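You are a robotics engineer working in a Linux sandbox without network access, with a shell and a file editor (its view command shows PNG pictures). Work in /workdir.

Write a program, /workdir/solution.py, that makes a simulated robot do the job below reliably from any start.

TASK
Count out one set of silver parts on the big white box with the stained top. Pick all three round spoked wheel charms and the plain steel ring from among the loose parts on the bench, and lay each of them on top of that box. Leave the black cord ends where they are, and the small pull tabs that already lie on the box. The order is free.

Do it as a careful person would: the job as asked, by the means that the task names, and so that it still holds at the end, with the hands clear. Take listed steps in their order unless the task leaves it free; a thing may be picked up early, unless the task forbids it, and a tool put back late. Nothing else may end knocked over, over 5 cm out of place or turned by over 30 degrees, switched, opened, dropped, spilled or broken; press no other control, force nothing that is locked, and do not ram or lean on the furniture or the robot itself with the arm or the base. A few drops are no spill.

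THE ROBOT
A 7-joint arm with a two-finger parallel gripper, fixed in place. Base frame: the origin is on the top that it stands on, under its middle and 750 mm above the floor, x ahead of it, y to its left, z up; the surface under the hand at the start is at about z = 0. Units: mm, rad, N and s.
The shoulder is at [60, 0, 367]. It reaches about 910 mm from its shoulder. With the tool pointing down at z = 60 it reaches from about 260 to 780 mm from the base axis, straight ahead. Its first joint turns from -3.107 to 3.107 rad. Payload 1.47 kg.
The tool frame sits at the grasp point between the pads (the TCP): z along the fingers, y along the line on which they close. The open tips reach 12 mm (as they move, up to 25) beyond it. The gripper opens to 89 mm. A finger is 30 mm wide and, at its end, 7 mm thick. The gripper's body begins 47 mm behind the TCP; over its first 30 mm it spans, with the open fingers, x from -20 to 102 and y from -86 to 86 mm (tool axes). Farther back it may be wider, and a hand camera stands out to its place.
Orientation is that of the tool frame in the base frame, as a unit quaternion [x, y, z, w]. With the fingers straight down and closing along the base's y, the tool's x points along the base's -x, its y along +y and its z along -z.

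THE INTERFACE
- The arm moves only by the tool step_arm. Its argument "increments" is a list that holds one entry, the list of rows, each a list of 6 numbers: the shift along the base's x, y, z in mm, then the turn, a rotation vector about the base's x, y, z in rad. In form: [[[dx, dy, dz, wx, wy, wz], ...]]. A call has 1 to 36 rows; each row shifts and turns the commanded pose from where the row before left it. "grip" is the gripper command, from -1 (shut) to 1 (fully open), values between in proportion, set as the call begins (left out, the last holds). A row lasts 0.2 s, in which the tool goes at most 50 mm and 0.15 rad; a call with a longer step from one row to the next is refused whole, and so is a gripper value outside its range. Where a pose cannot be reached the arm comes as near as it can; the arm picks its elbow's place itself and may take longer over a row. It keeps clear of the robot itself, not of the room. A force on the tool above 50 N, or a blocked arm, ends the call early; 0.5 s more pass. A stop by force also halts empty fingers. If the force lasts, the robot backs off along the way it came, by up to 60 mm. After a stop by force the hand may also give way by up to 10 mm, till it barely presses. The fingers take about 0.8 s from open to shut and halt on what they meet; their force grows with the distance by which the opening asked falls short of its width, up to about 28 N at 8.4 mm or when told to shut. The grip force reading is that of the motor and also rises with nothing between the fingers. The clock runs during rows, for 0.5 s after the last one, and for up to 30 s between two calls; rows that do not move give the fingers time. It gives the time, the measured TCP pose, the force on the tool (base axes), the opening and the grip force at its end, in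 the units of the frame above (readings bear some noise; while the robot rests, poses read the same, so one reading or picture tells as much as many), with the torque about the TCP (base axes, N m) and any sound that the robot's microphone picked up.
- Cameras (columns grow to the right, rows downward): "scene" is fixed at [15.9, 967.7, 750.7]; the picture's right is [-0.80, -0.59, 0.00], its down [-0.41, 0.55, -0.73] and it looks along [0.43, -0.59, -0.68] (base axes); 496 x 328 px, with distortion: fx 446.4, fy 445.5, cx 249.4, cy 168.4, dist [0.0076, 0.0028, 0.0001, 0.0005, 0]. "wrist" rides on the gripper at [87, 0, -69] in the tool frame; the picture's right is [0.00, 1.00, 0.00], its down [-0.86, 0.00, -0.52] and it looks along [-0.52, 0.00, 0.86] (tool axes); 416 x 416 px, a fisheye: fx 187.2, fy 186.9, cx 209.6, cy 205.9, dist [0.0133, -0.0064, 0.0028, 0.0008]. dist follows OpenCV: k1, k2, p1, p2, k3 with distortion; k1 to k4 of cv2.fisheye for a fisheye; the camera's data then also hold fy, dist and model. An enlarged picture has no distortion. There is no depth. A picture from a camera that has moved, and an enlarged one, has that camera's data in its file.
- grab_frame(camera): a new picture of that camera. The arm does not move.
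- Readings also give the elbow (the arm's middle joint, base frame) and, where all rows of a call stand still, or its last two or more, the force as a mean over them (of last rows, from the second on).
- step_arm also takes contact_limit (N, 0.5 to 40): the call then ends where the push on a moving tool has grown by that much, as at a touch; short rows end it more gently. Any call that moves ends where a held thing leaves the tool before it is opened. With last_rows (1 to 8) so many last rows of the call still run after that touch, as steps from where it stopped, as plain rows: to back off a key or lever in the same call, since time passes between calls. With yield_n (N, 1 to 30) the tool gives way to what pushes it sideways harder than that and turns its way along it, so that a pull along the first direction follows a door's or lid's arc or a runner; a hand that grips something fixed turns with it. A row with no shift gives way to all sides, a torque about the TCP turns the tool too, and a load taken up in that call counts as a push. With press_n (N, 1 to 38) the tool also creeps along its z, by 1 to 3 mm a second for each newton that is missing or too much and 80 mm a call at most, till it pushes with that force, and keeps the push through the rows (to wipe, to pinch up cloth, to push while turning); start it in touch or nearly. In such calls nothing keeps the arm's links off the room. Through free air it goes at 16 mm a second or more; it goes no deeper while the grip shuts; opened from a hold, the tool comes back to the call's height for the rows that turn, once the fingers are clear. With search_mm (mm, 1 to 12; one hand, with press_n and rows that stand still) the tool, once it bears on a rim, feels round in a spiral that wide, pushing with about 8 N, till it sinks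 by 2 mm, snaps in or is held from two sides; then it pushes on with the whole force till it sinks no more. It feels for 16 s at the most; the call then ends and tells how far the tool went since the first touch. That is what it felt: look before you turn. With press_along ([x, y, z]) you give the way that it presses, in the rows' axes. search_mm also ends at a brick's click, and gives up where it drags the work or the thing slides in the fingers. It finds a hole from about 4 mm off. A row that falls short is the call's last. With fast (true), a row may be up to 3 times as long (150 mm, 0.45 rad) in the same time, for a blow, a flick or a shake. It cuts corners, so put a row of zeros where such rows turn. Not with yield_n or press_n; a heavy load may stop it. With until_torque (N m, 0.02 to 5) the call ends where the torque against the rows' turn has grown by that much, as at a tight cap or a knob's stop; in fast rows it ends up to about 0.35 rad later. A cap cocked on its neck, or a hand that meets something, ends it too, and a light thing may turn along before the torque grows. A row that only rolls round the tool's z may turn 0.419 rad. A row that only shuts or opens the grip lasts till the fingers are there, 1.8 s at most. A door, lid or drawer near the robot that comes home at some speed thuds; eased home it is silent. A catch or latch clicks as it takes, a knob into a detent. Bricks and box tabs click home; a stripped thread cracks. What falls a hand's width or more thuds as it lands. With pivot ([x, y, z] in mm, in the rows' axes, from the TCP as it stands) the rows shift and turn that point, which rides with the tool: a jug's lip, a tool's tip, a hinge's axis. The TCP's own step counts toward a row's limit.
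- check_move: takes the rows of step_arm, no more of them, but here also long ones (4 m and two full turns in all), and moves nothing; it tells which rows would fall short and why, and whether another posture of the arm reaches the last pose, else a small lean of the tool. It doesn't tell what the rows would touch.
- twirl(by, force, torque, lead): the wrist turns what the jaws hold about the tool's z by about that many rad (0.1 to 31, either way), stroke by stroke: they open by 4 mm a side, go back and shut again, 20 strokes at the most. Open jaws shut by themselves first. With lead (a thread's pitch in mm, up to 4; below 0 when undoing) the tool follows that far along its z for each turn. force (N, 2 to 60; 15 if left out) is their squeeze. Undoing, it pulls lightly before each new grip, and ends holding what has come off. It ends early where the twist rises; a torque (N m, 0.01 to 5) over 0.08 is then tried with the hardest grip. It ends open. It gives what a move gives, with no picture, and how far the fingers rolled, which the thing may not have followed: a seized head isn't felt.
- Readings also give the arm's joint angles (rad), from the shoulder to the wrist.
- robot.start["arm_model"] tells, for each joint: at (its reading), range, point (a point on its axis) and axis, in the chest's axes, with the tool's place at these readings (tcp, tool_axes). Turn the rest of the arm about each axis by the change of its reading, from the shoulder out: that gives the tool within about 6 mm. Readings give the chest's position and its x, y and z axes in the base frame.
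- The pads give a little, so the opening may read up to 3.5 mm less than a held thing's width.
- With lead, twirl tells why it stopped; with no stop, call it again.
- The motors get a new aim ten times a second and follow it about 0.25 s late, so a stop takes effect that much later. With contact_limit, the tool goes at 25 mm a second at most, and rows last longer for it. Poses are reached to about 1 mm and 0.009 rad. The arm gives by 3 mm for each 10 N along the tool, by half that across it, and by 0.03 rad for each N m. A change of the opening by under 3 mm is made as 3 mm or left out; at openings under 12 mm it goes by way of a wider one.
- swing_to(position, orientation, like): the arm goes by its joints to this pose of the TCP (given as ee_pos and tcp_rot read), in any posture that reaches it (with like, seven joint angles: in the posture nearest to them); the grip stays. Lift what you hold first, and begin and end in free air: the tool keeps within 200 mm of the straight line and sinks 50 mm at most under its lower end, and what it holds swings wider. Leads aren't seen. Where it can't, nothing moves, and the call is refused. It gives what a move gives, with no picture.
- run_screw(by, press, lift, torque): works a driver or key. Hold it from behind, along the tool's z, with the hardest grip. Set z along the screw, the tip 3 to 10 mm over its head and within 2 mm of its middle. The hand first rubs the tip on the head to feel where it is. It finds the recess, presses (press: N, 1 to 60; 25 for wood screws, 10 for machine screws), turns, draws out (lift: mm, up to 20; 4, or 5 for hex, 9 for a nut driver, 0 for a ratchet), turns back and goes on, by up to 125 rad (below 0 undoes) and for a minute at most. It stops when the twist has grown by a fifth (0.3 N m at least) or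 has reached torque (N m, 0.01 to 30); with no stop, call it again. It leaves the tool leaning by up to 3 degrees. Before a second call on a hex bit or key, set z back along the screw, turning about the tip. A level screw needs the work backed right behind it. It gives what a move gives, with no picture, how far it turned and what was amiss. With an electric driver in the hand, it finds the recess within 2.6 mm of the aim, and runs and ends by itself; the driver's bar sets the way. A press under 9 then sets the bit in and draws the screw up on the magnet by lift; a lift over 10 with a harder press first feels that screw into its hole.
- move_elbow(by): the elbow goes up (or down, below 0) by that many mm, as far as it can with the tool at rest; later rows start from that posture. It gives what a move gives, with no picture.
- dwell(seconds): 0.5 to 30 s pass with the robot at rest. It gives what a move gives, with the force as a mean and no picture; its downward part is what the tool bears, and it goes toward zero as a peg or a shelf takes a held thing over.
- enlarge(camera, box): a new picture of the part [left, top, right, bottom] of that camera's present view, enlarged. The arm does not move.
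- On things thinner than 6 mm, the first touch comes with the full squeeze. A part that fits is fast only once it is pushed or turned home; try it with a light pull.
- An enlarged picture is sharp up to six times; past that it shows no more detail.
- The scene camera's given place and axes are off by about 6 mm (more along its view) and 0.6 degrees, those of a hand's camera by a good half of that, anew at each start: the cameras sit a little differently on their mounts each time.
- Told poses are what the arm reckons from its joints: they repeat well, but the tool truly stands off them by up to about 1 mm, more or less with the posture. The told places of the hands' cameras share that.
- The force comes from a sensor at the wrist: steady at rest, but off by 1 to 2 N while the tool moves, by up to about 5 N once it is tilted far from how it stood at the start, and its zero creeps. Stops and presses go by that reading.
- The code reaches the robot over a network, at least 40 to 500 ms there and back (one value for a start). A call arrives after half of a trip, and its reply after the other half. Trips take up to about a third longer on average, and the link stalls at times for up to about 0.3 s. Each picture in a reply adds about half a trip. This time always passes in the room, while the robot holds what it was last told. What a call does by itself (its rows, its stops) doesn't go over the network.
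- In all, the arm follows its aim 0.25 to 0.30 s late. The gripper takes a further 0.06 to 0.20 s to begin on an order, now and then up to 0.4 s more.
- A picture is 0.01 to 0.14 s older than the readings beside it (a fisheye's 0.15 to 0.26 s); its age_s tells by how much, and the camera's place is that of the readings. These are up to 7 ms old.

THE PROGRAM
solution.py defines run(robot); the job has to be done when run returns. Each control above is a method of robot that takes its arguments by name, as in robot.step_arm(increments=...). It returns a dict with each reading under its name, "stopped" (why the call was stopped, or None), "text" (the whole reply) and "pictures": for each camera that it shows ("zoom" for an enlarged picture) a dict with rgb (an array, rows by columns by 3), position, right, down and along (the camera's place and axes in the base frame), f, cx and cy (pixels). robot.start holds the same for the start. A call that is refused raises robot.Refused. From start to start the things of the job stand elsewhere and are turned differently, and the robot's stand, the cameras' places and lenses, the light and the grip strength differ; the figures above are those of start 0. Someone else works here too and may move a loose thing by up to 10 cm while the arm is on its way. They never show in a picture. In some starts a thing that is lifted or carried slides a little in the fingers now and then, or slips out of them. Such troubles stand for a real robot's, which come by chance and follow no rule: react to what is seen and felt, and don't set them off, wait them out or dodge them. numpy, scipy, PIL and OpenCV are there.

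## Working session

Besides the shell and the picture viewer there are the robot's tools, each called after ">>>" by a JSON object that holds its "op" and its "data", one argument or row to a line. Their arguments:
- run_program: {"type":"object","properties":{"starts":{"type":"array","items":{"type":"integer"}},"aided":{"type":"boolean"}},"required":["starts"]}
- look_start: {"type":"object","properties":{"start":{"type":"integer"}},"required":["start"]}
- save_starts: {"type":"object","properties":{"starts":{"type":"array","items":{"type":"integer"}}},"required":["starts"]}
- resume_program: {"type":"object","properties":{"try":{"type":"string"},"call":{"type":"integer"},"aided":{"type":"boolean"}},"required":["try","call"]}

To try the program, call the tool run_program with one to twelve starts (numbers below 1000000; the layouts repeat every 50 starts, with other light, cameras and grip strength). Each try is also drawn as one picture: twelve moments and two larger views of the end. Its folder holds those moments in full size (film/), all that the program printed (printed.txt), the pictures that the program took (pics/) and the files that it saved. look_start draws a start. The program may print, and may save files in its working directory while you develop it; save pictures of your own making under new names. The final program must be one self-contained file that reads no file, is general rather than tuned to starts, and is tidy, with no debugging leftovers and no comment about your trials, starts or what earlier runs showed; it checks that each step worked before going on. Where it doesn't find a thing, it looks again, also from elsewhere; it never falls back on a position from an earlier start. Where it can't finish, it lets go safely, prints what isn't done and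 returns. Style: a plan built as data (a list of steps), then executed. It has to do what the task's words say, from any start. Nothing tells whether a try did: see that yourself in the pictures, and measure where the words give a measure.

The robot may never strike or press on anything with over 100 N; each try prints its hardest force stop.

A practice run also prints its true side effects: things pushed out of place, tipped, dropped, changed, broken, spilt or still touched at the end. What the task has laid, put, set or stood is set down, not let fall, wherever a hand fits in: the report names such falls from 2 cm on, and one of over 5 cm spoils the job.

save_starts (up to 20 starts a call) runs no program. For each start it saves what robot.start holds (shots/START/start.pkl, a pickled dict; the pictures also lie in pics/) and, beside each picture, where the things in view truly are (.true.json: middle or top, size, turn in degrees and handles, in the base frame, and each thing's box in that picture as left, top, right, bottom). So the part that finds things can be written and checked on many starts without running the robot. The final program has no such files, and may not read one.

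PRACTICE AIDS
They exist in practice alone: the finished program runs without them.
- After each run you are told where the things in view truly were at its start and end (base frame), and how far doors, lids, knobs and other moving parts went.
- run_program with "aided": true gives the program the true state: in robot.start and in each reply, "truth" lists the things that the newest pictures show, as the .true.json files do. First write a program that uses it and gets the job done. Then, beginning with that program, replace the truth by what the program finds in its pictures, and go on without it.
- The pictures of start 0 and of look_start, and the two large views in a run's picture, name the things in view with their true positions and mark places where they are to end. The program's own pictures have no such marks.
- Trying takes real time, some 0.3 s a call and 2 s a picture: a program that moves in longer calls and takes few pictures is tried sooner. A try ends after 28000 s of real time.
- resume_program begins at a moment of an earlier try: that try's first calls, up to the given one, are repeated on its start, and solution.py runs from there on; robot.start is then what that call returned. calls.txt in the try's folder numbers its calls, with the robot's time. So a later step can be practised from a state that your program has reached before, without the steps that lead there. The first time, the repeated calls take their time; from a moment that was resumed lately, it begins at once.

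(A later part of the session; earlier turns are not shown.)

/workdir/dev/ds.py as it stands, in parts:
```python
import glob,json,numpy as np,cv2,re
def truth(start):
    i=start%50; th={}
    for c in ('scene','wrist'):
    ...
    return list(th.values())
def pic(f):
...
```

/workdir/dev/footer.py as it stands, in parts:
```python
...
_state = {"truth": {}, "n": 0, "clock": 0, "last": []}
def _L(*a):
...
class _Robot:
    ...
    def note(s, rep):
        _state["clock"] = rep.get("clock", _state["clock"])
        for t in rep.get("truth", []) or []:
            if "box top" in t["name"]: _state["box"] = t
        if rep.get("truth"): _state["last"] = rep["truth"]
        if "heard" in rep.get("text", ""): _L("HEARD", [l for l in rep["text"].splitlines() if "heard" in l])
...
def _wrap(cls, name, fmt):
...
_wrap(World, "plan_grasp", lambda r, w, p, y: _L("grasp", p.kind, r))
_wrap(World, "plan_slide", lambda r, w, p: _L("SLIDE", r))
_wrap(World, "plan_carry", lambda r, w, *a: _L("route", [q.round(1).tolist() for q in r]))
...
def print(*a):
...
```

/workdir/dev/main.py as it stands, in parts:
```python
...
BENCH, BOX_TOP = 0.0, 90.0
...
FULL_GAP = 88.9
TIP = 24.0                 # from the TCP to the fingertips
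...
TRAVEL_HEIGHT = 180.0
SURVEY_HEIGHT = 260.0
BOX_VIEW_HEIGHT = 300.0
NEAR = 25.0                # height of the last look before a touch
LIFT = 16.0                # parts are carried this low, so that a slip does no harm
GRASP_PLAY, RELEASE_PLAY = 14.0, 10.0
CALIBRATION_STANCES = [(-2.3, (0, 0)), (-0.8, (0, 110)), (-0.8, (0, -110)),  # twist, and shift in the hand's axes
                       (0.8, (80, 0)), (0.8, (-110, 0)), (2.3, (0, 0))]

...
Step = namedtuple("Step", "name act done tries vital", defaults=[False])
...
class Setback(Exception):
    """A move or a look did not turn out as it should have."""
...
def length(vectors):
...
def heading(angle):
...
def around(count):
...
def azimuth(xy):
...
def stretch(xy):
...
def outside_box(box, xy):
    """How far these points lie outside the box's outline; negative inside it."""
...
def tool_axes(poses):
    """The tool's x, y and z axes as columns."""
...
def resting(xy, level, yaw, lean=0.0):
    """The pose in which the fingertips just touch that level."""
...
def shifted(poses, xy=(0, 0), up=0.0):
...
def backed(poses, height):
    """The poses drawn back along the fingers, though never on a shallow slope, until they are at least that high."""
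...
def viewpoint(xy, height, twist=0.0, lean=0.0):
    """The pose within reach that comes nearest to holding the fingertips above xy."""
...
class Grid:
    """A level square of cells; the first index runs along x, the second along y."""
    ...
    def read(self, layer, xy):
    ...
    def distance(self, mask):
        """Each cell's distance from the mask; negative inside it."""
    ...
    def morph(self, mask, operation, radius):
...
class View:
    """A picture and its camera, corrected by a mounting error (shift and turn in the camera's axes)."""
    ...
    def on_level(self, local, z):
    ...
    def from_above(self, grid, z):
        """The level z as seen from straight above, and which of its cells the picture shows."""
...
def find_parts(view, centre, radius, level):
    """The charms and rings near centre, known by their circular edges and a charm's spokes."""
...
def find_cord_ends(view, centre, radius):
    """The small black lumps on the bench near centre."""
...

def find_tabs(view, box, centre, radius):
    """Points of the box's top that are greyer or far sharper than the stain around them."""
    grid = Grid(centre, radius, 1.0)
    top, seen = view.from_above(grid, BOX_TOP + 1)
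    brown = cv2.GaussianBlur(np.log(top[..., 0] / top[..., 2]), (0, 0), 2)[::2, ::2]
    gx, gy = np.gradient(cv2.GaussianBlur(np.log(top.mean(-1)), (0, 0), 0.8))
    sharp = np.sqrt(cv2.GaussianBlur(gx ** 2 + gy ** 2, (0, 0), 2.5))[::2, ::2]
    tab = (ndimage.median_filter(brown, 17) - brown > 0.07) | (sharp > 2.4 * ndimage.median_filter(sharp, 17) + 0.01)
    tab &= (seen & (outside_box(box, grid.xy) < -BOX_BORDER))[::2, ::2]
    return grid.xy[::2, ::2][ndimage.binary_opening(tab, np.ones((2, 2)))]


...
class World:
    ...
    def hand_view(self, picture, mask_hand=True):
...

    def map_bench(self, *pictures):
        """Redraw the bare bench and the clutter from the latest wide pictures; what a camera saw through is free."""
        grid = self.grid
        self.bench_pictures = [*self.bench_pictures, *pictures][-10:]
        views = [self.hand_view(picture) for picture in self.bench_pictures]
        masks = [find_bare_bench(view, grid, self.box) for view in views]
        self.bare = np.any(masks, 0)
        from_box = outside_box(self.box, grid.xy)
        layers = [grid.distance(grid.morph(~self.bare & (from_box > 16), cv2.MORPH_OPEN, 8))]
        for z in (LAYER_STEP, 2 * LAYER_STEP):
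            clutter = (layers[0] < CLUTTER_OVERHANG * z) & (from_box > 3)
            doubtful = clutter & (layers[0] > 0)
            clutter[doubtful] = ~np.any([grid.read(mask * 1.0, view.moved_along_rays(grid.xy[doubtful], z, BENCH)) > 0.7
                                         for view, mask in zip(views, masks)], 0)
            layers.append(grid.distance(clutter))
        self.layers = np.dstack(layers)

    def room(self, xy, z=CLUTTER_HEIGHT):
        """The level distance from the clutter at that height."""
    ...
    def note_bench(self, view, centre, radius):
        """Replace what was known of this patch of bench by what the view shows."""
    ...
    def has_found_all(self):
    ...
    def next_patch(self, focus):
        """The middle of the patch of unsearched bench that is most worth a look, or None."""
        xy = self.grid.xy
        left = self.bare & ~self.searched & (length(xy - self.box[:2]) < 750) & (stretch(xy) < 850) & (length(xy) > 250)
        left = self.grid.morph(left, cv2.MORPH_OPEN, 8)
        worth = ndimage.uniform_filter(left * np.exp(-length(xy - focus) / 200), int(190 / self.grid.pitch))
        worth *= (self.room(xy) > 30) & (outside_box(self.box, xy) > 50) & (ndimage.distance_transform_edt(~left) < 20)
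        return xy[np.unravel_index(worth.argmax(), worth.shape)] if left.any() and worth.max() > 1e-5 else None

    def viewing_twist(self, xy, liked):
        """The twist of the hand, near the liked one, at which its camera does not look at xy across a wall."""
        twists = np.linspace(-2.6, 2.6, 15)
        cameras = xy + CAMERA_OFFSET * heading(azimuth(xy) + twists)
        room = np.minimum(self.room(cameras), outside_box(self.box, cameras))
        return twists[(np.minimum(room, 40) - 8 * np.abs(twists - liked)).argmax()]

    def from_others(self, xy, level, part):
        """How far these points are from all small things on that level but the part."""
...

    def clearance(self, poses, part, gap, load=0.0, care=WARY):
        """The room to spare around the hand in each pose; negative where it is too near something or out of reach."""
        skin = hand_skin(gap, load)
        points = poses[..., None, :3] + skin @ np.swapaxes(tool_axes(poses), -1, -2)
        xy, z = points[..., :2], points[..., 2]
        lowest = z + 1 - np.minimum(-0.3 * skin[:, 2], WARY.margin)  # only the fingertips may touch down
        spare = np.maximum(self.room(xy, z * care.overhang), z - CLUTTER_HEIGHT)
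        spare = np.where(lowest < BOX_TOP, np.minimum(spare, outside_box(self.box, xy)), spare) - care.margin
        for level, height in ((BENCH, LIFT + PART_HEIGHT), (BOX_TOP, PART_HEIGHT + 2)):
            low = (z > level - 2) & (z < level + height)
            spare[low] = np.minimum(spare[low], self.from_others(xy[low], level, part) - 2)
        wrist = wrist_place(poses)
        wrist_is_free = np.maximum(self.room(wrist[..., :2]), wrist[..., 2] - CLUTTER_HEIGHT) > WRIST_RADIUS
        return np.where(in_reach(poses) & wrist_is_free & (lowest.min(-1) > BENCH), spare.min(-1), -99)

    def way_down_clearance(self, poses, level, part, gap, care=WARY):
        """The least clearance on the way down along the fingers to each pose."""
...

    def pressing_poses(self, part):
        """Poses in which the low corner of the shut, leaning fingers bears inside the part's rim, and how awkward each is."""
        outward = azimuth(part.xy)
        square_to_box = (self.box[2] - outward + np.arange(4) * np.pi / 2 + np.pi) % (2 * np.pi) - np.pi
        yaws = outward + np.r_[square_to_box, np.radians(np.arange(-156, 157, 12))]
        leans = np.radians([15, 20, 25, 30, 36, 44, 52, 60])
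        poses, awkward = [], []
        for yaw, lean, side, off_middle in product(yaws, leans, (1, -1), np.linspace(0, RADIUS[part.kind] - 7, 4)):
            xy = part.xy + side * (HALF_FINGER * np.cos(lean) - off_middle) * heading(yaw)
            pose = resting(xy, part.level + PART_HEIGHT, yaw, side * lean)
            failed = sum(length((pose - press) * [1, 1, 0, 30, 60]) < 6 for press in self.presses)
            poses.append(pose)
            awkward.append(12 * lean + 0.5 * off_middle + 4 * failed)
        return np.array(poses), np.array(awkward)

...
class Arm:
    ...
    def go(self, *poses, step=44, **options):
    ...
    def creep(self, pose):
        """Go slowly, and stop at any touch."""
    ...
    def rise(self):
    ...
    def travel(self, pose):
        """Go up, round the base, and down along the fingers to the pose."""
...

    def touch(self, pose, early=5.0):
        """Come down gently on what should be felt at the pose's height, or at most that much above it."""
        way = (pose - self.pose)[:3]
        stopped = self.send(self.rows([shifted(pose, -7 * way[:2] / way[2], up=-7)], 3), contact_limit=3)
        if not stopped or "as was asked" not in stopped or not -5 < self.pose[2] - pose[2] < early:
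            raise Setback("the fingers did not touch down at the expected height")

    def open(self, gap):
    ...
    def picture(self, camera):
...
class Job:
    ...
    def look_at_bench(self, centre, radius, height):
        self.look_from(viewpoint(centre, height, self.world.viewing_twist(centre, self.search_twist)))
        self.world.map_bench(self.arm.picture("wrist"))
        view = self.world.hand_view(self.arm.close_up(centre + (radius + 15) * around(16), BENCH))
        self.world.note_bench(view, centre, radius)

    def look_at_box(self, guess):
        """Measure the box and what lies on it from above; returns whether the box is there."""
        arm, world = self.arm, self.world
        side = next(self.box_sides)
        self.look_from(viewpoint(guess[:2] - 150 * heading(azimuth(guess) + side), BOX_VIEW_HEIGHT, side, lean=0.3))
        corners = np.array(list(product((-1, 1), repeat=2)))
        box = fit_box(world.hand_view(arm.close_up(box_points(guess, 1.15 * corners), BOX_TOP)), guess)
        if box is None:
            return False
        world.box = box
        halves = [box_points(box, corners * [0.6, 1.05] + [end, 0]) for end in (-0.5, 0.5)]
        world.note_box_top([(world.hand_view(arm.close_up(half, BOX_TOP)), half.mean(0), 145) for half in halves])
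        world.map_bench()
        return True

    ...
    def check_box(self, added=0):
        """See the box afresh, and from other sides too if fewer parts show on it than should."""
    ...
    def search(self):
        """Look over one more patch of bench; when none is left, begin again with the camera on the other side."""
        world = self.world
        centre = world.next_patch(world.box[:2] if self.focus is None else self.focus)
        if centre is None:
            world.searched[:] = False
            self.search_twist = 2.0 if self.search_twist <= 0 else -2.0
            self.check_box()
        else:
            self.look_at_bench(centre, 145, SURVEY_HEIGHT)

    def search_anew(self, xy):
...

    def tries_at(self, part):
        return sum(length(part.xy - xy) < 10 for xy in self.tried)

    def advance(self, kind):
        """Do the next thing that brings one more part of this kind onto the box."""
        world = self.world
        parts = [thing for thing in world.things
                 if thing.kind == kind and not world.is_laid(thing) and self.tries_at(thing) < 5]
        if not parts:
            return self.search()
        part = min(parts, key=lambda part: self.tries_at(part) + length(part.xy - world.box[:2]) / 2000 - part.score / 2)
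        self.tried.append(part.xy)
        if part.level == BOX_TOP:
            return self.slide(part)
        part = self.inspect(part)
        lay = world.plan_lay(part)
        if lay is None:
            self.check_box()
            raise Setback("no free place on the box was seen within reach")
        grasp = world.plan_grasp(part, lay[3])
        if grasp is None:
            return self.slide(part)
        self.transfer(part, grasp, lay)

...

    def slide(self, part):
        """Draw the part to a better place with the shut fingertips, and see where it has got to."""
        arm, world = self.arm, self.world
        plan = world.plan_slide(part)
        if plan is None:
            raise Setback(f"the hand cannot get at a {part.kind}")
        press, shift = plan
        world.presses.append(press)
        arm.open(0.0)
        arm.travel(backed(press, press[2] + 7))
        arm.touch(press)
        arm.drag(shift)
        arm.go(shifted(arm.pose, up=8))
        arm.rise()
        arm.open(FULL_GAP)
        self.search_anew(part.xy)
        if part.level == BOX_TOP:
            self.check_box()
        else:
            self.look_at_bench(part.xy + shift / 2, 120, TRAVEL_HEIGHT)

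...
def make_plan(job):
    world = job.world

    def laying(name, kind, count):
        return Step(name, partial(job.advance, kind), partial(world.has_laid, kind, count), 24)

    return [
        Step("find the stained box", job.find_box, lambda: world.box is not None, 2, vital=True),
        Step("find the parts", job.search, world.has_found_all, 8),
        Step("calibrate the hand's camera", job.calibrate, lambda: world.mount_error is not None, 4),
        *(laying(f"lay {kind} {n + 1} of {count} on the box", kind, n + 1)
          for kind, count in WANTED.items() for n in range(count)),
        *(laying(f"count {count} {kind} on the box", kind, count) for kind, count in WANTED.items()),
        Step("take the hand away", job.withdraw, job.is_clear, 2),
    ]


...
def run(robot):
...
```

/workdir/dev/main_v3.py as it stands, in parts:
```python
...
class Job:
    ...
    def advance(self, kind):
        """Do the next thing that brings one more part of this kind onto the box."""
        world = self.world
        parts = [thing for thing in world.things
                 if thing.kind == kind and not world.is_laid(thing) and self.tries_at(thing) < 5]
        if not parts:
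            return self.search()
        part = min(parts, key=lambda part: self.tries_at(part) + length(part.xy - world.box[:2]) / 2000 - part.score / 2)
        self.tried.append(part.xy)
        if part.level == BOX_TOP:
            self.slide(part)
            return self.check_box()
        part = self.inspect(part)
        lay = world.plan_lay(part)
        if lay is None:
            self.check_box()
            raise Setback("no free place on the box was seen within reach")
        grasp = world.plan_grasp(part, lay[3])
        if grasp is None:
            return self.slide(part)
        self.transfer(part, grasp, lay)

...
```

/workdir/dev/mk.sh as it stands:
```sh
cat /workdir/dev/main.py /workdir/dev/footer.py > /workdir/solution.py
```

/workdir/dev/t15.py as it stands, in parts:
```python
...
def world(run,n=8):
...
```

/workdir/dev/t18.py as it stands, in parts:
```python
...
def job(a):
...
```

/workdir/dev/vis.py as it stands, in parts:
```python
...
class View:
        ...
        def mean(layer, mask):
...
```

View /workdir/dev/m1.png

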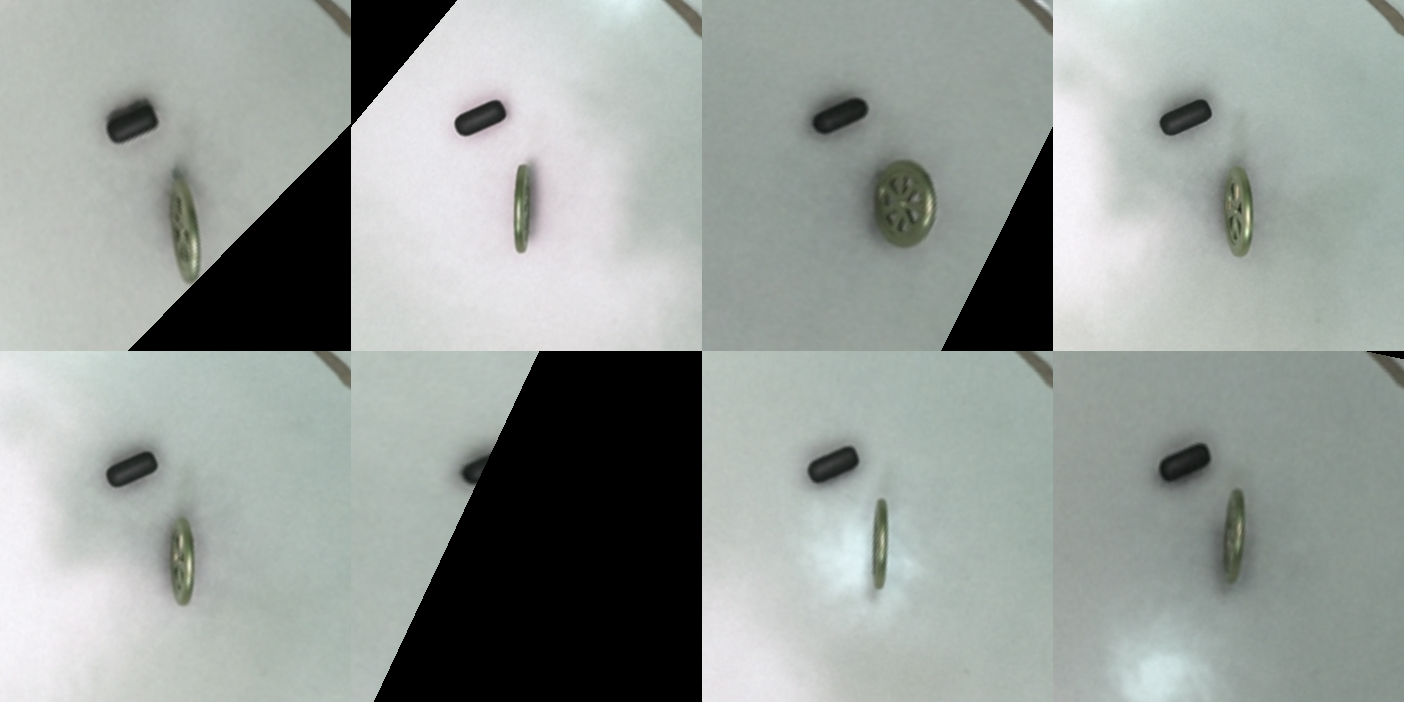

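```bash
cd /workdir; cat > dev/t25.py <<'E'
import sys,glob,re,json; sys.path.insert(0,'dev')
from main import *
from ds import pic,truth,roomf
from multiprocessing import Pool
def find_blobs(view, centre, radius, dbg=False):
    grid = Grid(centre, radius + 60, 1.0)
    top, seen = view.from_above(grid, BENCH + 12)
    shade = cv2.GaussianBlur(top.min(-1), (0, 0), 0.8)
    dark = shade < 0.72 * ndimage.grey_closing(cv2.medianBlur(shade, 5), 35)
    dark &= shade < 0.8*cv2.medianBlur(shade.clip(0,255).astype(np.uint8), 51)
    wide = grid.morph(dark | ~seen, cv2.MORPH_DILATE, 1).astype(np.uint8)
    offset = Grid((0, 0), 28, grid.pitch).xy
    joints = np.zeros_like(dark)
    for way in heading(np.radians(np.arange(0, 180, 3))):
        line = (np.abs(offset @ way) < 0.5) & (length(offset) <= 28)
        joints |= cv2.morphologyEx(wide, cv2.MORPH_OPEN, line.astype(np.uint8)) > 0
    blobs = grid.morph(grid.morph(dark & ~joints, cv2.MORPH_OPEN, 1), cv2.MORPH_CLOSE, 5)
    labels, count = ndimage.label(blobs)
    out=[]
    for k in range(count):
        cells = grid.xy[labels == k + 1]
        if len(cells)<40: continue
        spread, axes = np.linalg.eigh(np.cov(cells.T))
        size=np.ptp(cells@axes,axis=0)
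        if length(cells.mean(0)-centre)<radius: out.append((cells.mean(0),size,len(cells),np.arctan2(axes[1,1],axes[0,1])))
    return out
def one(run):
    st=int(run.split('start')[1]); b=[t for t in truth(st) if 'box top' in t['name']][0]
    w=World(); w.box=np.array([*b['top'][:2],np.radians(b['yaw'])])
    res=[]
    for f in sorted(glob.glob(run+'/pics/*_wrist.png')):
        n=int(f.split('/')[-1][:3]); z=f'{run}/pics/{n+1:03d}_zoom.png'
        try: p=pic(z)
        except Exception: continue
        if n<3: continue
        w.map_bench(pic(f)); v=View(p,mask_hand=True)
        c=v.on_level(np.array([(p['rgb'].shape[1]/2-p['cx'])/p['f'],(p['rgb'].shape[0]/2-p['cy'])/p['f'],1]),0)
        v=View(p)
        known=find_parts(v,c,165,0)+find_cord_ends(v,c,165)
        for xy,size,area,ang in find_blobs(v,c,145):
            if w.room(xy,0)>0 and outside_box(w.box,xy)>0 and all(length(xy-t.xy)>20 for t in known):
                res.append((z,xy.round(),size.round(),area,round(np.degrees(ang)),round(float(w.room(xy,0))),round(float(outside_box(w.box,xy)))))
    return res
if __name__=='__main__':
    import pickle
    runs=sorted(glob.glob('runs/020_*')+glob.glob('runs/019_*'))
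    with Pool(8) as P: R=sum(P.map(one,runs),[])
    pickle.dump(R,open('dev/blobs.pkl','wb'))
    for r in R: print(*r)
E
nproc; time python dev/t25.py > /tmp/b.txt; wc -l /tmp/b.txt; awk '{print}' /tmp/b.txt | sed 's/runs\///;s/pics\///' | head -100
```

```text
2
55 /tmp/b.txt
019_start0/017_zoom.png [569. 496.] [ 4. 19.] 70 157 8 10
019_start0/032_zoom.png [595. 124.] [23. 52.] 924 70 41 380
019_start10/171_zoom.png [520. 648.] [ 8. 44.] 221 -180 161 31
019_start5/208_zoom.png [559. 278.] [26. 49.] 740 48 3 13
019_start6/032_zoom.png [600. 119.] [20. 52.] 960 71 39 385
019_start7/012_zoom.png [567. 495.] [11. 16.] 120 114 7 12
019_start7/017_zoom.png [523. 254.] [ 3. 24.] 75 92 13 254
019_start9/035_zoom.png [544. 502.] [ 5. 15.] 64 157 14 6
020_start11/036_zoom.png [599. 126.] [19. 52.] 725 73 37 379
020_start14/107_zoom.png [506. 317.] [ 4. 13.] 54 135 5 28
020_start16/012_zoom.png [ 401. -145.] [ 6. 16.] 59 47 5 414
020_start16/012_zoom.png [449. -91.] [13. 28.] 188 71 4 342
020_start16/017_zoom.png [452. -90.] [12. 26.] 171 76 5 339
020_start16/017_zoom.png [558. -60.] [ 8. 13.] 81 -179 4 249
020_start16/022_zoom.png [ 405. -136.] [ 7. 16.] 79 -165 4 405
020_start16/027_zoom.png [ 535. -356.] [11. 18.] 149 -138 43 530
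020_start16/027_zoom.png [ 570. -400.] [10. 20.] 105 -149 5 564
020_start16/032_zoom.png [296.  21.] [25. 51.] 873 -154 38 381
020_start16/032_zoom.png [352.  13.] [ 6. 19.] 73 147 5 344
020_start16/278_zoom.png [377. 451.] [10. 33.] 276 176 182 197
020_start16/286_zoom.png [377. 450.] [12. 34.] 336 -178 182 196
020_start16/293_zoom.png [377. 451.] [11. 34.] 285 -180 182 197
020_start16/318_zoom.png [377. 451.] [11. 41.] 299 173 185 197
020_start16/331_zoom.png [-62. 502.] [ 3. 30.] 68 -142 306 619
020_start16/340_zoom.png [342. 173.] [ 4. 42.] 109 -135 11 245
020_start16/348_zoom.png [290.  18.] [20. 55.] 680 -149 23 387
020_start16/348_zoom.png [312. 145.] [ 8. 21.] 142 45 13 286
020_start16/362_zoom.png [381. 449.] [ 5. 34.] 158 177 182 193
020_start16/379_zoom.png [345. 143.] [24. 32.] 267 120 4 263
020_start16/383_zoom.png [124. 628.] [ 4. 10.] 42 157 284 505
020_start16/392_zoom.png [379. 450.] [ 9. 33.] 287 178 183 194
020_start16/396_zoom.png [276.  10.] [17. 27.] 292 -155 47 403
020_start16/396_zoom.png [304.  25.] [24. 26.] 386 73 32 372
020_start16/396_zoom.png [302. -36.] [ 8. 29.] 123 62 10 415
020_start16/400_zoom.png [-70. 433.] [20. 23.] 219 114 198 610
020_start16/404_zoom.png [126. 628.] [ 6. 10.] 40 -173 346 504
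020_start16/404_zoom.png [194. 703.] [14. 34.] 148 50 246 504
020_start16/404_zoom.png [285. 792.] [ 3. 40.] 102 -135 119 509
020_start16/413_zoom.png [107. -28.] [ 3. 22.] 51 75 3 554
020_start16/413_zoom.png [299. -30.] [10. 28.] 171 68 9 413
020_start16/417_zoom.png [ 394. -143.] [12. 31.] 143 152 7 418
020_start16/417_zoom.png [565. -56.] [17. 24.] 203 159 4 242
020_start16/422_zoom.png [381. 449.] [10. 36.] 285 175 182 192
020_start16/426_zoom.png [ 393. -143.] [10. 18.] 82 159 11 419
020_start16/431_zoom.png [293.  18.] [25. 53.] 979 -154 41 385
020_start16/431_zoom.png [304. -21.] [ 6. 42.] 172 49 7 403
020_start16/431_zoom.png [354.   6.] [ 5. 17.] 67 144 1 348
020_start16/435_zoom.png [ 534. -354.] [10. 18.] 151 -138 45 528
020_start16/435_zoom.png [ 562. -407.] [ 7. 16.] 67 -169 8 573
020_start17/039_zoom.png [596. 121.] [19. 52.] 787 72 40 383
020_start18/017_zoom.png [567. 503.] [ 7. 17.] 76 149 15 3
020_start18/032_zoom.png [593. 122.] [23. 52.] 1072 70 40 383
020_start18/226_zoom.png [516. 358.] [ 3. 21.] 52 79 13 152
020_start18/226_zoom.png [562. 501.] [ 7. 10.] 60 139 13 5
020_start3/027_zoom.png [519. 252.] [ 3. 13.] 45 95 13 257
real	4m48.356s
user	7m46.156s
sys	0m13.266s
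```

```bash
cd /workdir; cat > dev/t24.py <<'E'
import sys; sys.path.insert(0,'dev')
from main import *
from ds import pic
tiles=[]
for f,c in [('019_start10/pics/171',(520,648)),('020_start16/pics/404',(194,703)),('020_start16/pics/396',(290,15)),('020_start16/pics/400',(-70,433))]:
    v=View(pic(f'runs/{f}_zoom.png'))
    g=Grid(c,70,0.4)
    top,seen=v.from_above(g,12)
    print(f,v.place.round(),seen.mean())
    tiles.append((top*seen[...,None]).clip(0,255).astype(np.uint8)[::-1,::-1,::-1])
cv2.imwrite('dev/m1.png',np.hstack(tiles))
E
python dev/t24.py; grep -v "send\|route" runs/019_start10/log.txt | cut -c1-200 | sed -n 20,60p
```

```text
019_start10/pics/171 [455. 656. 354.] 1.0
020_start16/pics/404 [130. 658. 354.] 1.0
020_start16/pics/396 [302. 156. 353.] 1.0
020_start16/pics/400 [-100.  480.  353.] 0.980949829952679
[71 t=120.5] grasp wheel charm [314.85 561.13   0.     0.85   0.  ]
[76 t=134.8] near [('wh', [1.0, 0.1], 0.77, '[-0.8 -1.2]')]
[91 t=157.5] box [669.05 651.9    1.52] [-1.95  0.9 ] wh(584,601)s0.86e[ 0.3 -1.3] st(576,567)s0.73e[ 0.2 -1.3] tabs 577
[95 t=165.3] bench [434.71 267.24] 105 wh(434,270)s0.77e[ 0.2 -0.5] co(379,532) wh(316,260)s0.84e[-1.3  2.5] co(269,398)
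[95 t=165.3] lay [629.58 568.88  96.81   1.31   0.47]
[95 t=165.3] grasp wheel charm [433.85 270.49   0.     2.62   0.  ]
[100 t=180.8] near [('wh', [-0.4, 1.0], 0.67, '[ 0.5 -1.5]')]
[115 t=206.0] box [668.56 652.42   1.51] [-2.44  1.42] wh(584,602)s0.86e[ 0.2 -1.9] wh(628,570)s0.80e[ 1.  -1.4] st(576,568)s0.77e[-0.  -1.6] tabs 452
[119 t=214.8] bench [316.27 259.54] 105 wh(314,263)s0.84e[ 0.5 -1.3] co(379,532) co(269,398)
[119 t=214.8] lay [646.   608.64  98.17   0.8    0.58]
[119 t=214.8] grasp wheel charm [314.47 263.27   0.     0.8    0.  ]
[124 t=229.5] near [('wh', [0.9, -0.3], 0.75, '[-0.4 -1. ]')]
[129 t=240.3] PRINT lay wheel charm 3 of 3 on the box: stopped in row 14: the held thing left the tool; the commanded pose is now the measured one
[137 t=248.7] box [668.41 651.93   1.52] [-2.59  0.93] wh(584,601)s0.86e[ 0.1 -1.1] wh(628,570)s0.83e[ 0.8 -0.7] st(576,567)s0.78e[ 0.2 -1. ] tabs 494
[141 t=256.9] bench [448. 640.] 145 wh(494,664)s0.77e[ 0.7 -0.8] co(380,532) co(269,398)
[145 t=263.0] bench [494.31 663.77] 105 wh(495,663)s0.81e[ 0.4 -0.2] co(380,532) co(269,398)
[145 t=263.0] lay [588.26 651.38  97.5    0.89   0.52]
[145 t=263.0] grasp wheel charm None
[145 t=263.0] SLIDE (array([505.47, 670.23,  11.5 ,   0.57,   0.52]), array([ -60.  , -103.92]))
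[158 t=296.6] bench [464.55 611.24] 120 wh(451,590)s0.83e[-0.1 -1.2] co(381,532) co(269,398)
[162 t=302.1] bench [451.07 590.25] 105 wh(451,590)s0.85e[-0.1 -1.2] co(381,532) co(269,398)
[162 t=302.1] lay [587.7  641.4   97.5    0.88   0.52]
[162 t=302.1] grasp wheel charm [451.09 590.21   0.     0.88   0.  ]
[167 t=316.9] near [('wh', [0.5, 0.0], 0.74, '[-0.6 -1.2]')]
[182 t=338.9] box [669.23 652.03   1.52] [-1.77  1.03] wh(584,601)s0.86e[ 0.3 -1.4] wh(586,642)s0.85e[ 0.5 -1. ] wh(628,570)s0.81e[ 0.8 -1. ] st(576,567)s0.76e[ 0.3 -1.5] tabs 553
[183 t=346.4] PRINT steel ring: 1 of 1 on the box
[183 t=346.4] PRINT wheel charm: 3 of 3 on the box
```

View /workdir/dev/m1.png

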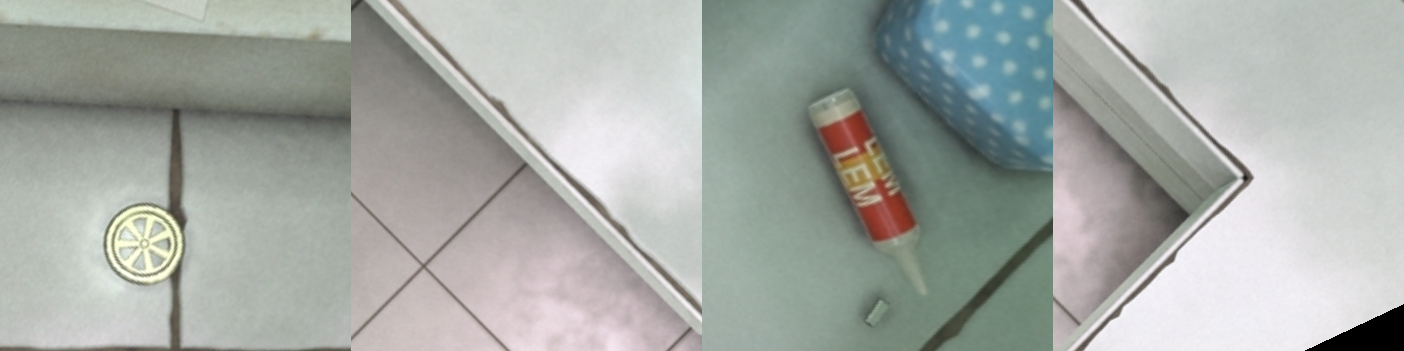

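```bash
cd /workdir; cp dev/main.py dev/main_v5.py; python - <<'E'
s=open('dev/main.py').read()
def rep(a,b,n=1):
    global s
    assert s.count(a)==n,(a,s.count(a))
    s=s.replace(a,b)
rep('''LIFT = 16.0                # parts are carried this low, so that a slip does no harm
''','''LIFT = 16.0                # parts are carried this low, so that a slip does no harm
BRUSH_HEIGHT = 13.0        # above all that lies flat, below the top of a part that stands on its edge
SEARCH_RANGE = 480.0       # from the box, by way of bare bench
''')
rep('''def find_tabs(view''','''def find_upright_parts(view, centre, radius):
    """The middle and the facing of each dull oblong near centre that may be a part standing on its edge."""
    grid = Grid(centre, radius + 60, 1.0)
    top, seen = view.from_above(grid, BENCH + BRUSH_HEIGHT)
    shade = cv2.GaussianBlur(top.min(-1), (0, 0), 0.8)
    dark = shade < 0.72 * ndimage.grey_closing(cv2.medianBlur(shade, 5), 35)
    dark &= shade < 0.8 * cv2.medianBlur(shade.clip(0, 255).astype(np.uint8), 51)
    offset, widened = Grid((0, 0), 28, grid.pitch).xy, np.uint8(grid.morph(dark | ~seen, cv2.MORPH_DILATE, 1))
    for normal in around(120)[:60]:  # long straight marks are joints in the bench
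        line = (np.abs(offset @ normal) < 0.5) & (length(offset) <= 28)
        dark &= cv2.morphologyEx(widened, cv2.MORPH_OPEN, np.uint8(line)) == 0
    labels, count = ndimage.label(grid.morph(grid.morph(dark, cv2.MORPH_OPEN, 1), cv2.MORPH_CLOSE, 5))
    for blob in (labels == k + 1 for k in range(count)):
        cells, colour = grid.xy[blob], top[blob].mean(0)
        if len(cells) > 90 and colour.max() < 1.6 * colour.min() and length(cells.mean(0) - centre) <= radius:
            across, along = np.linalg.eigh(np.cov(cells.T))[1].T
            if 22 <= np.ptp(cells @ along) <= 45:
                yield cells.mean(0), across


def find_tabs(view''')
rep('''self.bench_pictures = [*self.bench_pictures, *pictures][-10:]''','''self.bench_pictures = [*self.bench_pictures, picture][-12:]''')
rep('''def map_bench(self, *pictures):''','''def map_bench(self, picture):''')
rep('''views = [self.hand_view(picture) for picture in self.bench_pictures]''','''views = [self.hand_view(each) for each in self.bench_pictures]''')
rep('''        world.map_bench()
''','''        world.map_bench(arm.picture("wrist"))
''')
a=s.index('        xy = self.grid.xy\n        left = self.bare'); b=s.index('    def viewing_twist')
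s=s[:a]+'''        grid, from_box = self.grid, outside_box(self.box, self.grid.xy)
        near_box = ndimage.binary_dilation(from_box < 100, np.ones((3, 3)), int((SEARCH_RANGE - 100) / grid.pitch),
                                           mask=self.bare)
        near_box &= self.bare & (from_box < SEARCH_RANGE) & (stretch(grid.xy) < 850) & (length(grid.xy) > 250)
        left = grid.morph(near_box & ~self.searched, cv2.MORPH_OPEN, 8)
        worth = ndimage.uniform_filter(left * np.exp(-length(grid.xy - focus) / 200), int(200 / grid.pitch))
        worth *= near_box & (self.room(grid.xy, BENCH) > 80) & (from_box > 50) & (grid.distance(left) < 100)
        return grid.xy[np.unravel_index(worth.argmax(), worth.shape)] if left.any() and worth.max() > 1e-5 else None

'''+s[b:]
rep('''    def pressing_poses(self, part):''','''    def plan_topple(self, xy, facing):
        """The two poses between which the shut fingers tip a standing part towards free bench, or None."""
        stances = list(product((0.0, 0.3, -0.3, 0.55, -0.55), azimuth(xy) + np.radians(np.arange(-150, 151, 15))))
        poses = np.array([resting(xy, BENCH + BRUSH_HEIGHT, yaw, lean) for lean, yaw in stances])
        for way in sorted((facing, -facing), key=lambda way: -self.free_bench(xy + 25 * way)):
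            starts, ends = shifted(poses, -30 * way), shifted(poses, 2 * way)
            spare = np.minimum(*(self.way_down_clearance(each, BENCH, None, 0.0) for each in (starts, ends)))
            if spare.max() > 0:
                return starts[(spare > 0).argmax()], ends[(spare > 0).argmax()]
        return None

    def pressing_poses(self, part):''')
rep('''    def clearance(self, poses''','''    def free_bench(self, xy):
        """How far this point of the bench is from everything known to stand or lie on it."""
        return min(self.room(xy, BENCH), outside_box(self.box, xy), self.from_others(xy, BENCH, None))

    def clearance(self, poses''')
rep('''    def touch(self, pose, early''','''    def is_square(self):
        """Whether the elbow stands above the line to the hand, where it is clear of the room and of the joints' ends."""
        return abs(self.reading["joint angles"][2]) < 0.7

    def square_up(self):
        self.go(backed(self.pose, BOX_VIEW_HEIGHT))
        pose = viewpoint(self.pose[:2], BOX_VIEW_HEIGHT)
        axes = tool_axes(pose)
        self.reading = self.robot.swing_to(position=(pose[:3] - TIP * axes[:, 2]).tolist(),
                                           orientation=Rotation.from_matrix(axes).as_quat().tolist(),
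                                           like=[float(azimuth(pose)), 0.0, 0.0, 2.0, 0.0, 1.0, 0.0])

    def touch(self, pose, early''')
rep('''        self.world.note_bench(view, centre, radius)
''','''        self.world.note_bench(view, centre, radius)
        return view
''')
rep('''            self.check_box()
        else:
            self.look_at_bench(centre, 145, SURVEY_HEIGHT)
''','''            return self.check_box()
        world.searched |= length(world.grid.xy - centre) < 100
        view = self.look_at_bench(centre, 145, SURVEY_HEIGHT)
        if self.focus is not None and not world.has_found_all():
            for xy, facing in find_upright_parts(view, centre, 145):
                if world.free_bench(xy) > 8 and self.tries_at(xy) < 2:
                    return self.topple(xy, facing)
''')
rep('''    def tries_at(self, part):
        return sum(length(part.xy - xy) < 10 for xy in self.tried)
''','''    def tries_at(self, xy):
        return sum(length(xy - place) < 10 for place in self.tried)
''')
rep('''self.tries_at(thing) < 5]''','''self.tries_at(thing.xy) < 5]''')
rep('''        part = min(parts, key=lambda part: self.tries_at(part) + length(part.xy - world.box[:2]) / 2000 - part.score / 2)
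''','''        part = min(parts, key=lambda one: self.tries_at(one.xy) + length(one.xy - world.box[:2]) / 2000 - one.score / 2)
''')
rep('''    def slide(self, part):''','''    def topple(self, xy, facing):
        """Brush over what may be a part on its edge with the shut fingertips, and see what lies there then."""
        arm = self.arm
        self.tried.append(xy)
        plan = self.world.plan_topple(xy, facing)
        if plan is None:
            raise Setback("the hand cannot get at what may be a part on its edge")
        arm.open(0.0)
        arm.travel(plan[0])
        arm.creep(plan[1])
        arm.rise()
        arm.open(FULL_GAP)
        self.look_at_bench(xy, 120, TRAVEL_HEIGHT)

    def slide(self, part):''')
rep('''        arm.open(FULL_GAP)
        if was_carrying:
''','''        arm.open(FULL_GAP)
        if not arm.is_square():
            arm.square_up()
        if was_carrying:
''')
rep('''        Step("find the stained box"''','''        Step("bring the elbow up", job.arm.square_up, job.arm.is_square, 2),
        Step("find the stained box"''')
open('dev/main.py','w').write(s)

f=open('dev/footer.py').read()
f=f.replace('''        if rep.get("truth"):''','''        j = rep.get("joint angles")
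        if j and abs(j[2]) > 0.5 and abs(j[2] - _state.get("j3", 0)) > 0.1: _L("POSTURE", j, rep["elbow"], rep["ee_pos"])
        if j: _state["j3"] = j[2]
        if rep.get("truth"):''')
f=f.replace('''_wrap(World, "plan_slide"''','''_wrap(World, "plan_topple", lambda r, w, *a: _L("TOPPLE", a, r))
_wrap(World, "plan_slide"''')
open('dev/footer.py','w').write(f)
E
sh dev/mk.sh; python -c "import solution"
```

```text
(no output)
```

>>> {"op": "run_program", "data": {
  "starts": [13,16,17,19],
  "aided": true
}}

```text
start 13: the program ran to its end; ended at 305 s after 170 calls; force stops 0; side effects: none; picture: runs/022_start13/film.png
truly, at the start (base frame, mm): wheel charm middle [372.0, 443.0, 2.0], turned -37.0 degrees; white counting box top top [723.0, 340.0, 90.0], turned -138.0 degrees; wheel charm middle [377.0, 387.0, 2.0], turned 3.0 degrees; wheel charm middle [438.0, 516.0, 2.0], turned 117.0 degrees; steel ring middle [312.0, 240.0, 2.0], turned -136.0 degrees; blue tissue pack middle [378.0, -67.0, 23.0]; zip pull tab middle [484.0, 49.0, 14.0], turned -150.0 degrees; zip pull tab middle [465.0, 63.0, 14.0], turned -175.0 degrees; open parts carton middle [526.0, 135.0, 72.0], turned -135.0 degrees; zip pull tab middle [507.0, 52.0, 14.0], turned 52.0 degrees; zip pull tab middle [549.0, -4.0, 16.0], turned 169.0 degrees; zip pull tab middle [543.0, 37.0, 18.0], turned -86.0 degrees; zip pull tab middle [494.0, 71.0, 14.0], turned 139.0 degrees; zip pull tab middle [443.0, 99.0, 15.0], turned -6.0 degrees; zip pull tab middle [457.0, 97.0, 14.0], turned -50.0 degrees; zip pull tab middle [502.0, 93.0, 15.0], turned -24.0 degrees
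truly, at the end (base frame, mm): wheel charm middle [683.0, 337.0, 92.0], turned -45.0 degrees; white counting box top top [723.0, 340.0, 90.0], turned -138.0 degrees; wheel charm middle [641.0, 372.0, 92.0], turned -28.0 degrees; wheel charm middle [610.0, 345.0, 92.0], turned 117.0 degrees; steel ring middle [582.0, 326.0, 92.0], turned 68.0 degrees; open parts carton middle [526.0, 135.0, 72.0], turned -135.0 degrees; zip pull tab middle [414.0, 118.0, 16.0], turned -160.0 degrees; zip pull tab middle [423.0, 166.0, 15.0], turned 178.0 degrees; zip pull tab middle [441.0, 168.0, 16.0], turned -35.0 degrees; zip pull tab middle [426.0, 118.0, 15.0], turned 119.0 degrees; zip pull tab middle [389.0, 128.0, 14.0], turned -36.0 degrees; long zip puller middle [425.0, 199.0, 17.0], turned -43.0 degrees; long zip puller middle [461.0, 173.0, 18.0], turned -20.0 degrees; zip pull tab middle [441.0, 155.0, 13.0], turned -17.0 degrees; teardrop zip puller middle [442.0, 144.0, 12.0], turned 35.0 degrees; zip pull tab middle [468.0, 145.0, 15.0], turned -78.0 degrees
[170] steel ring: 1 of 1 on the box
[170] wheel charm: 3 of 3 on the box
calls 170 clock 304.7 slides 1

start 16: the program ran to its end; ended at 481 s after 222 calls; force stops 0; side effects: none; picture: runs/022_start16/film.png
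truly, at the start (base frame, mm): wheel charm middle [297.0, 236.0, 2.0], turned -78.0 degrees; white counting box top top [723.0, 340.0, 90.0], turned -138.0 degrees; wheel charm middle [429.0, 405.0, 2.0], turned 48.0 degrees; wheel charm middle [404.0, 519.0, 2.0], turned 94.0 degrees; steel ring middle [441.0, 563.0, 2.0], turned 119.0 degrees; open parts carton middle [526.0, 134.0, 72.0], turned -135.0 degrees; zip pull tab middle [489.0, 147.0, 16.0], turned -13.0 degrees; teardrop zip puller middle [514.0, 159.0, 14.0], turned -57.0 degrees; zip pull tab middle [504.0, 104.0, 15.0], turned -12.0 degrees; zip pull tab middle [525.0, 110.0, 14.0], turned 176.0 degrees; zip pull tab middle [488.0, 134.0, 14.0], turned -81.0 degrees; zip pull tab middle [502.0, 93.0, 15.0], turned -24.0 degrees; zip pull tab middle [468.0, 145.0, 15.0], turned -78.0 degrees; zip pull tab middle [568.0, 133.0, 16.0], turned -24.0 degrees; long zip puller middle [461.0, 173.0, 18.0], turned -20.0 degrees; cord end middle [519.0, 135.0, 9.0], turned -111.0 degrees
truly, at the end (base frame, mm): wheel charm middle [588.0, 321.0, 92.0], turned -140.0 degrees; white counting box top top [723.0, 340.0, 90.0], turned -138.0 degrees; wheel charm middle [637.0, 373.0, 92.0], turned 40.0 degrees; wheel charm middle [674.0, 339.0, 92.0], turned 95.0 degrees; steel ring middle [610.0, 352.0, 92.0], turned 119.0 degrees; open parts carton middle [526.0, 134.0, 72.0], turned -135.0 degrees; zip pull tab middle [414.0, 118.0, 16.0], turned -160.0 degrees; zip pull tab middle [423.0, 166.0, 15.0], turned 178.0 degrees; zip pull tab middle [441.0, 168.0, 16.0], turned -35.0 degrees; zip pull tab middle [426.0, 118.0, 15.0], turned 119.0 degrees; zip pull tab middle [389.0, 128.0, 14.0], turned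 -36.0 degrees; long zip puller middle [425.0, 199.0, 17.0], turned -43.0 degrees; long zip puller middle [461.0, 173.0, 18.0], turned -20.0 degrees; zip pull tab middle [442.0, 155.0, 13.0], turned -17.0 degrees; teardrop zip puller middle [442.0, 144.0, 12.0], turned 35.0 degrees; zip pull tab middle [414.0, 199.0, 14.0], turned 19.0 degrees
[41] Not done: find the parts
[222] steel ring: 1 of 1 on the box
[222] wheel charm: 3 of 3 on the box
calls 222 clock 480.9 slides 3

start 17: the program ran to its end; ended at 459 s after 271 calls; force stops 0; side effects: none; picture: runs/022_start17/film.png
truly, at the start (base frame, mm): wheel charm middle [414.0, 314.0, 2.0], turned 117.0 degrees; white counting box top top [671.0, 651.0, 90.0], turned -93.0 degrees; wheel charm middle [398.0, 425.0, 2.0], turned -166.0 degrees; wheel charm middle [319.0, 336.0, 2.0], turned 24.0 degrees; steel ring middle [353.0, 233.0, 2.0], turned 14.0 degrees; small glue bottle middle [590.0, 113.0, 9.0], turned -109.0 degrees; zip pull tab middle [585.0, 266.0, 14.0], turned 9.0 degrees; cord end middle [593.0, 250.0, 9.0], turned 12.0 degrees; cord end middle [614.0, 255.0, 9.0], turned 20.0 degrees; zip pull tab middle [609.0, 276.0, 16.0], turned -115.0 degrees; cord end middle [599.0, 281.0, 9.0], turned -36.0 degrees; zip pull tab middle [618.0, 285.0, 15.0], turned 164.0 degrees; cord end middle [603.0, 291.0, 9.0], turned -37.0 degrees; zip pull tab middle [582.0, 317.0, 15.0], turned -137.0 degrees; cord end middle [637.0, 261.0, 9.0], turned -66.0 degrees; blue tissue pack middle [714.0, 120.0, 23.0]
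truly, at the end (base frame, mm): wheel charm middle [610.0, 566.0, 92.0], turned 147.0 degrees; white counting box top top [671.0, 651.0, 90.0], turned -93.0 degrees; wheel charm middle [639.0, 602.0, 92.0], turned -134.0 degrees; wheel charm middle [590.0, 644.0, 92.0], turned 21.0 degrees; steel ring middle [581.0, 585.0, 92.0], turned 65.0 degrees; cord end middle [270.0, 400.0, 5.0], turned -50.0 degrees; long zip puller middle [560.0, 341.0, 17.0], turned 2.0 degrees; cord end middle [569.0, 287.0, 9.0], turned 36.0 degrees; cord end middle [575.0, 261.0, 9.0], turned -50.0 degrees; cord end middle [570.0, 317.0, 9.0], turned -89.0 degrees; cord end middle [574.0, 303.0, 9.0], turned 24.0 degrees; zip pull tab middle [585.0, 266.0, 14.0], turned 9.0 degrees; cord end middle [579.0, 279.0, 9.0], turned 44.0 degrees; zip pull tab middle [582.0, 317.0, 15.0], turned -137.0 degrees; zip pull tab middle [556.0, 382.0, 11.0], turned -162.0 degrees; cord end middle [566.0, 354.0, 9.0], turned -4.0 degrees
[71] lay steel ring 1 of 1 on the box: stopped in row 12: the held thing left the tool; the commanded pose is now the measured one
[98] lay steel ring 1 of 1 on the box: stopped in row 8: the held thing left the tool; the commanded pose is now the measured one
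[207] lay wheel charm 2 of 3 on the box: stopped in row 5: the held thing left the tool; the commanded pose is now the measured one
[271] steel ring: 1 of 1 on the box
[271] wheel charm: 3 of 3 on the box
calls 271 clock 458.6 slides 2

start 19: the program ran to its end; ended at 333 s after 168 calls; force stops 0; side effects: none; picture: runs/022_start19/film.png
truly, at the start (base frame, mm): wheel charm middle [374.0, 225.0, 2.0], turned 8.0 degrees; white counting box top top [671.0, 651.0, 90.0], turned -93.0 degrees; wheel charm middle [300.0, 556.0, 2.0], turned 24.0 degrees; wheel charm middle [414.0, 229.0, 2.0], turned 178.0 degrees; steel ring middle [442.0, 386.0, 2.0], turned -144.0 degrees; cord end middle [270.0, 400.0, 5.0], turned -50.0 degrees; cord end middle [380.0, 530.0, 5.0], turned -90.0 degrees
truly, at the end (base frame, mm): wheel charm middle [655.0, 611.0, 92.0], turned 10.0 degrees; white counting box top top [671.0, 651.0, 90.0], turned -93.0 degrees; wheel charm middle [587.0, 603.0, 92.0], turned 21.0 degrees; wheel charm middle [640.0, 570.0, 92.0], turned 75.0 degrees; steel ring middle [579.0, 564.0, 92.0], turned 140.0 degrees; cord end middle [270.0, 400.0, 5.0], turned -50.0 degrees; long zip puller middle [560.0, 341.0, 17.0], turned 2.0 degrees; cord end middle [569.0, 287.0, 9.0], turned 36.0 degrees; cord end middle [575.0, 261.0, 9.0], turned -50.0 degrees; cord end middle [570.0, 317.0, 9.0], turned -89.0 degrees; cord end middle [574.0, 303.0, 9.0], turned 24.0 degrees; zip pull tab middle [585.0, 266.0, 14.0], turned 9.0 degrees; cord end middle [579.0, 279.0, 9.0], turned 44.0 degrees; zip pull tab middle [582.0, 317.0, 15.0], turned -137.0 degrees; zip pull tab middle [556.0, 382.0, 11.0], turned -162.0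 degrees; cord end middle [566.0, 354.0, 9.0], turned -4.0 degrees
[168] steel ring: 1 of 1 on the box
[168] wheel charm: 3 of 3 on the box
calls 168 clock 333.1 slides 1
```

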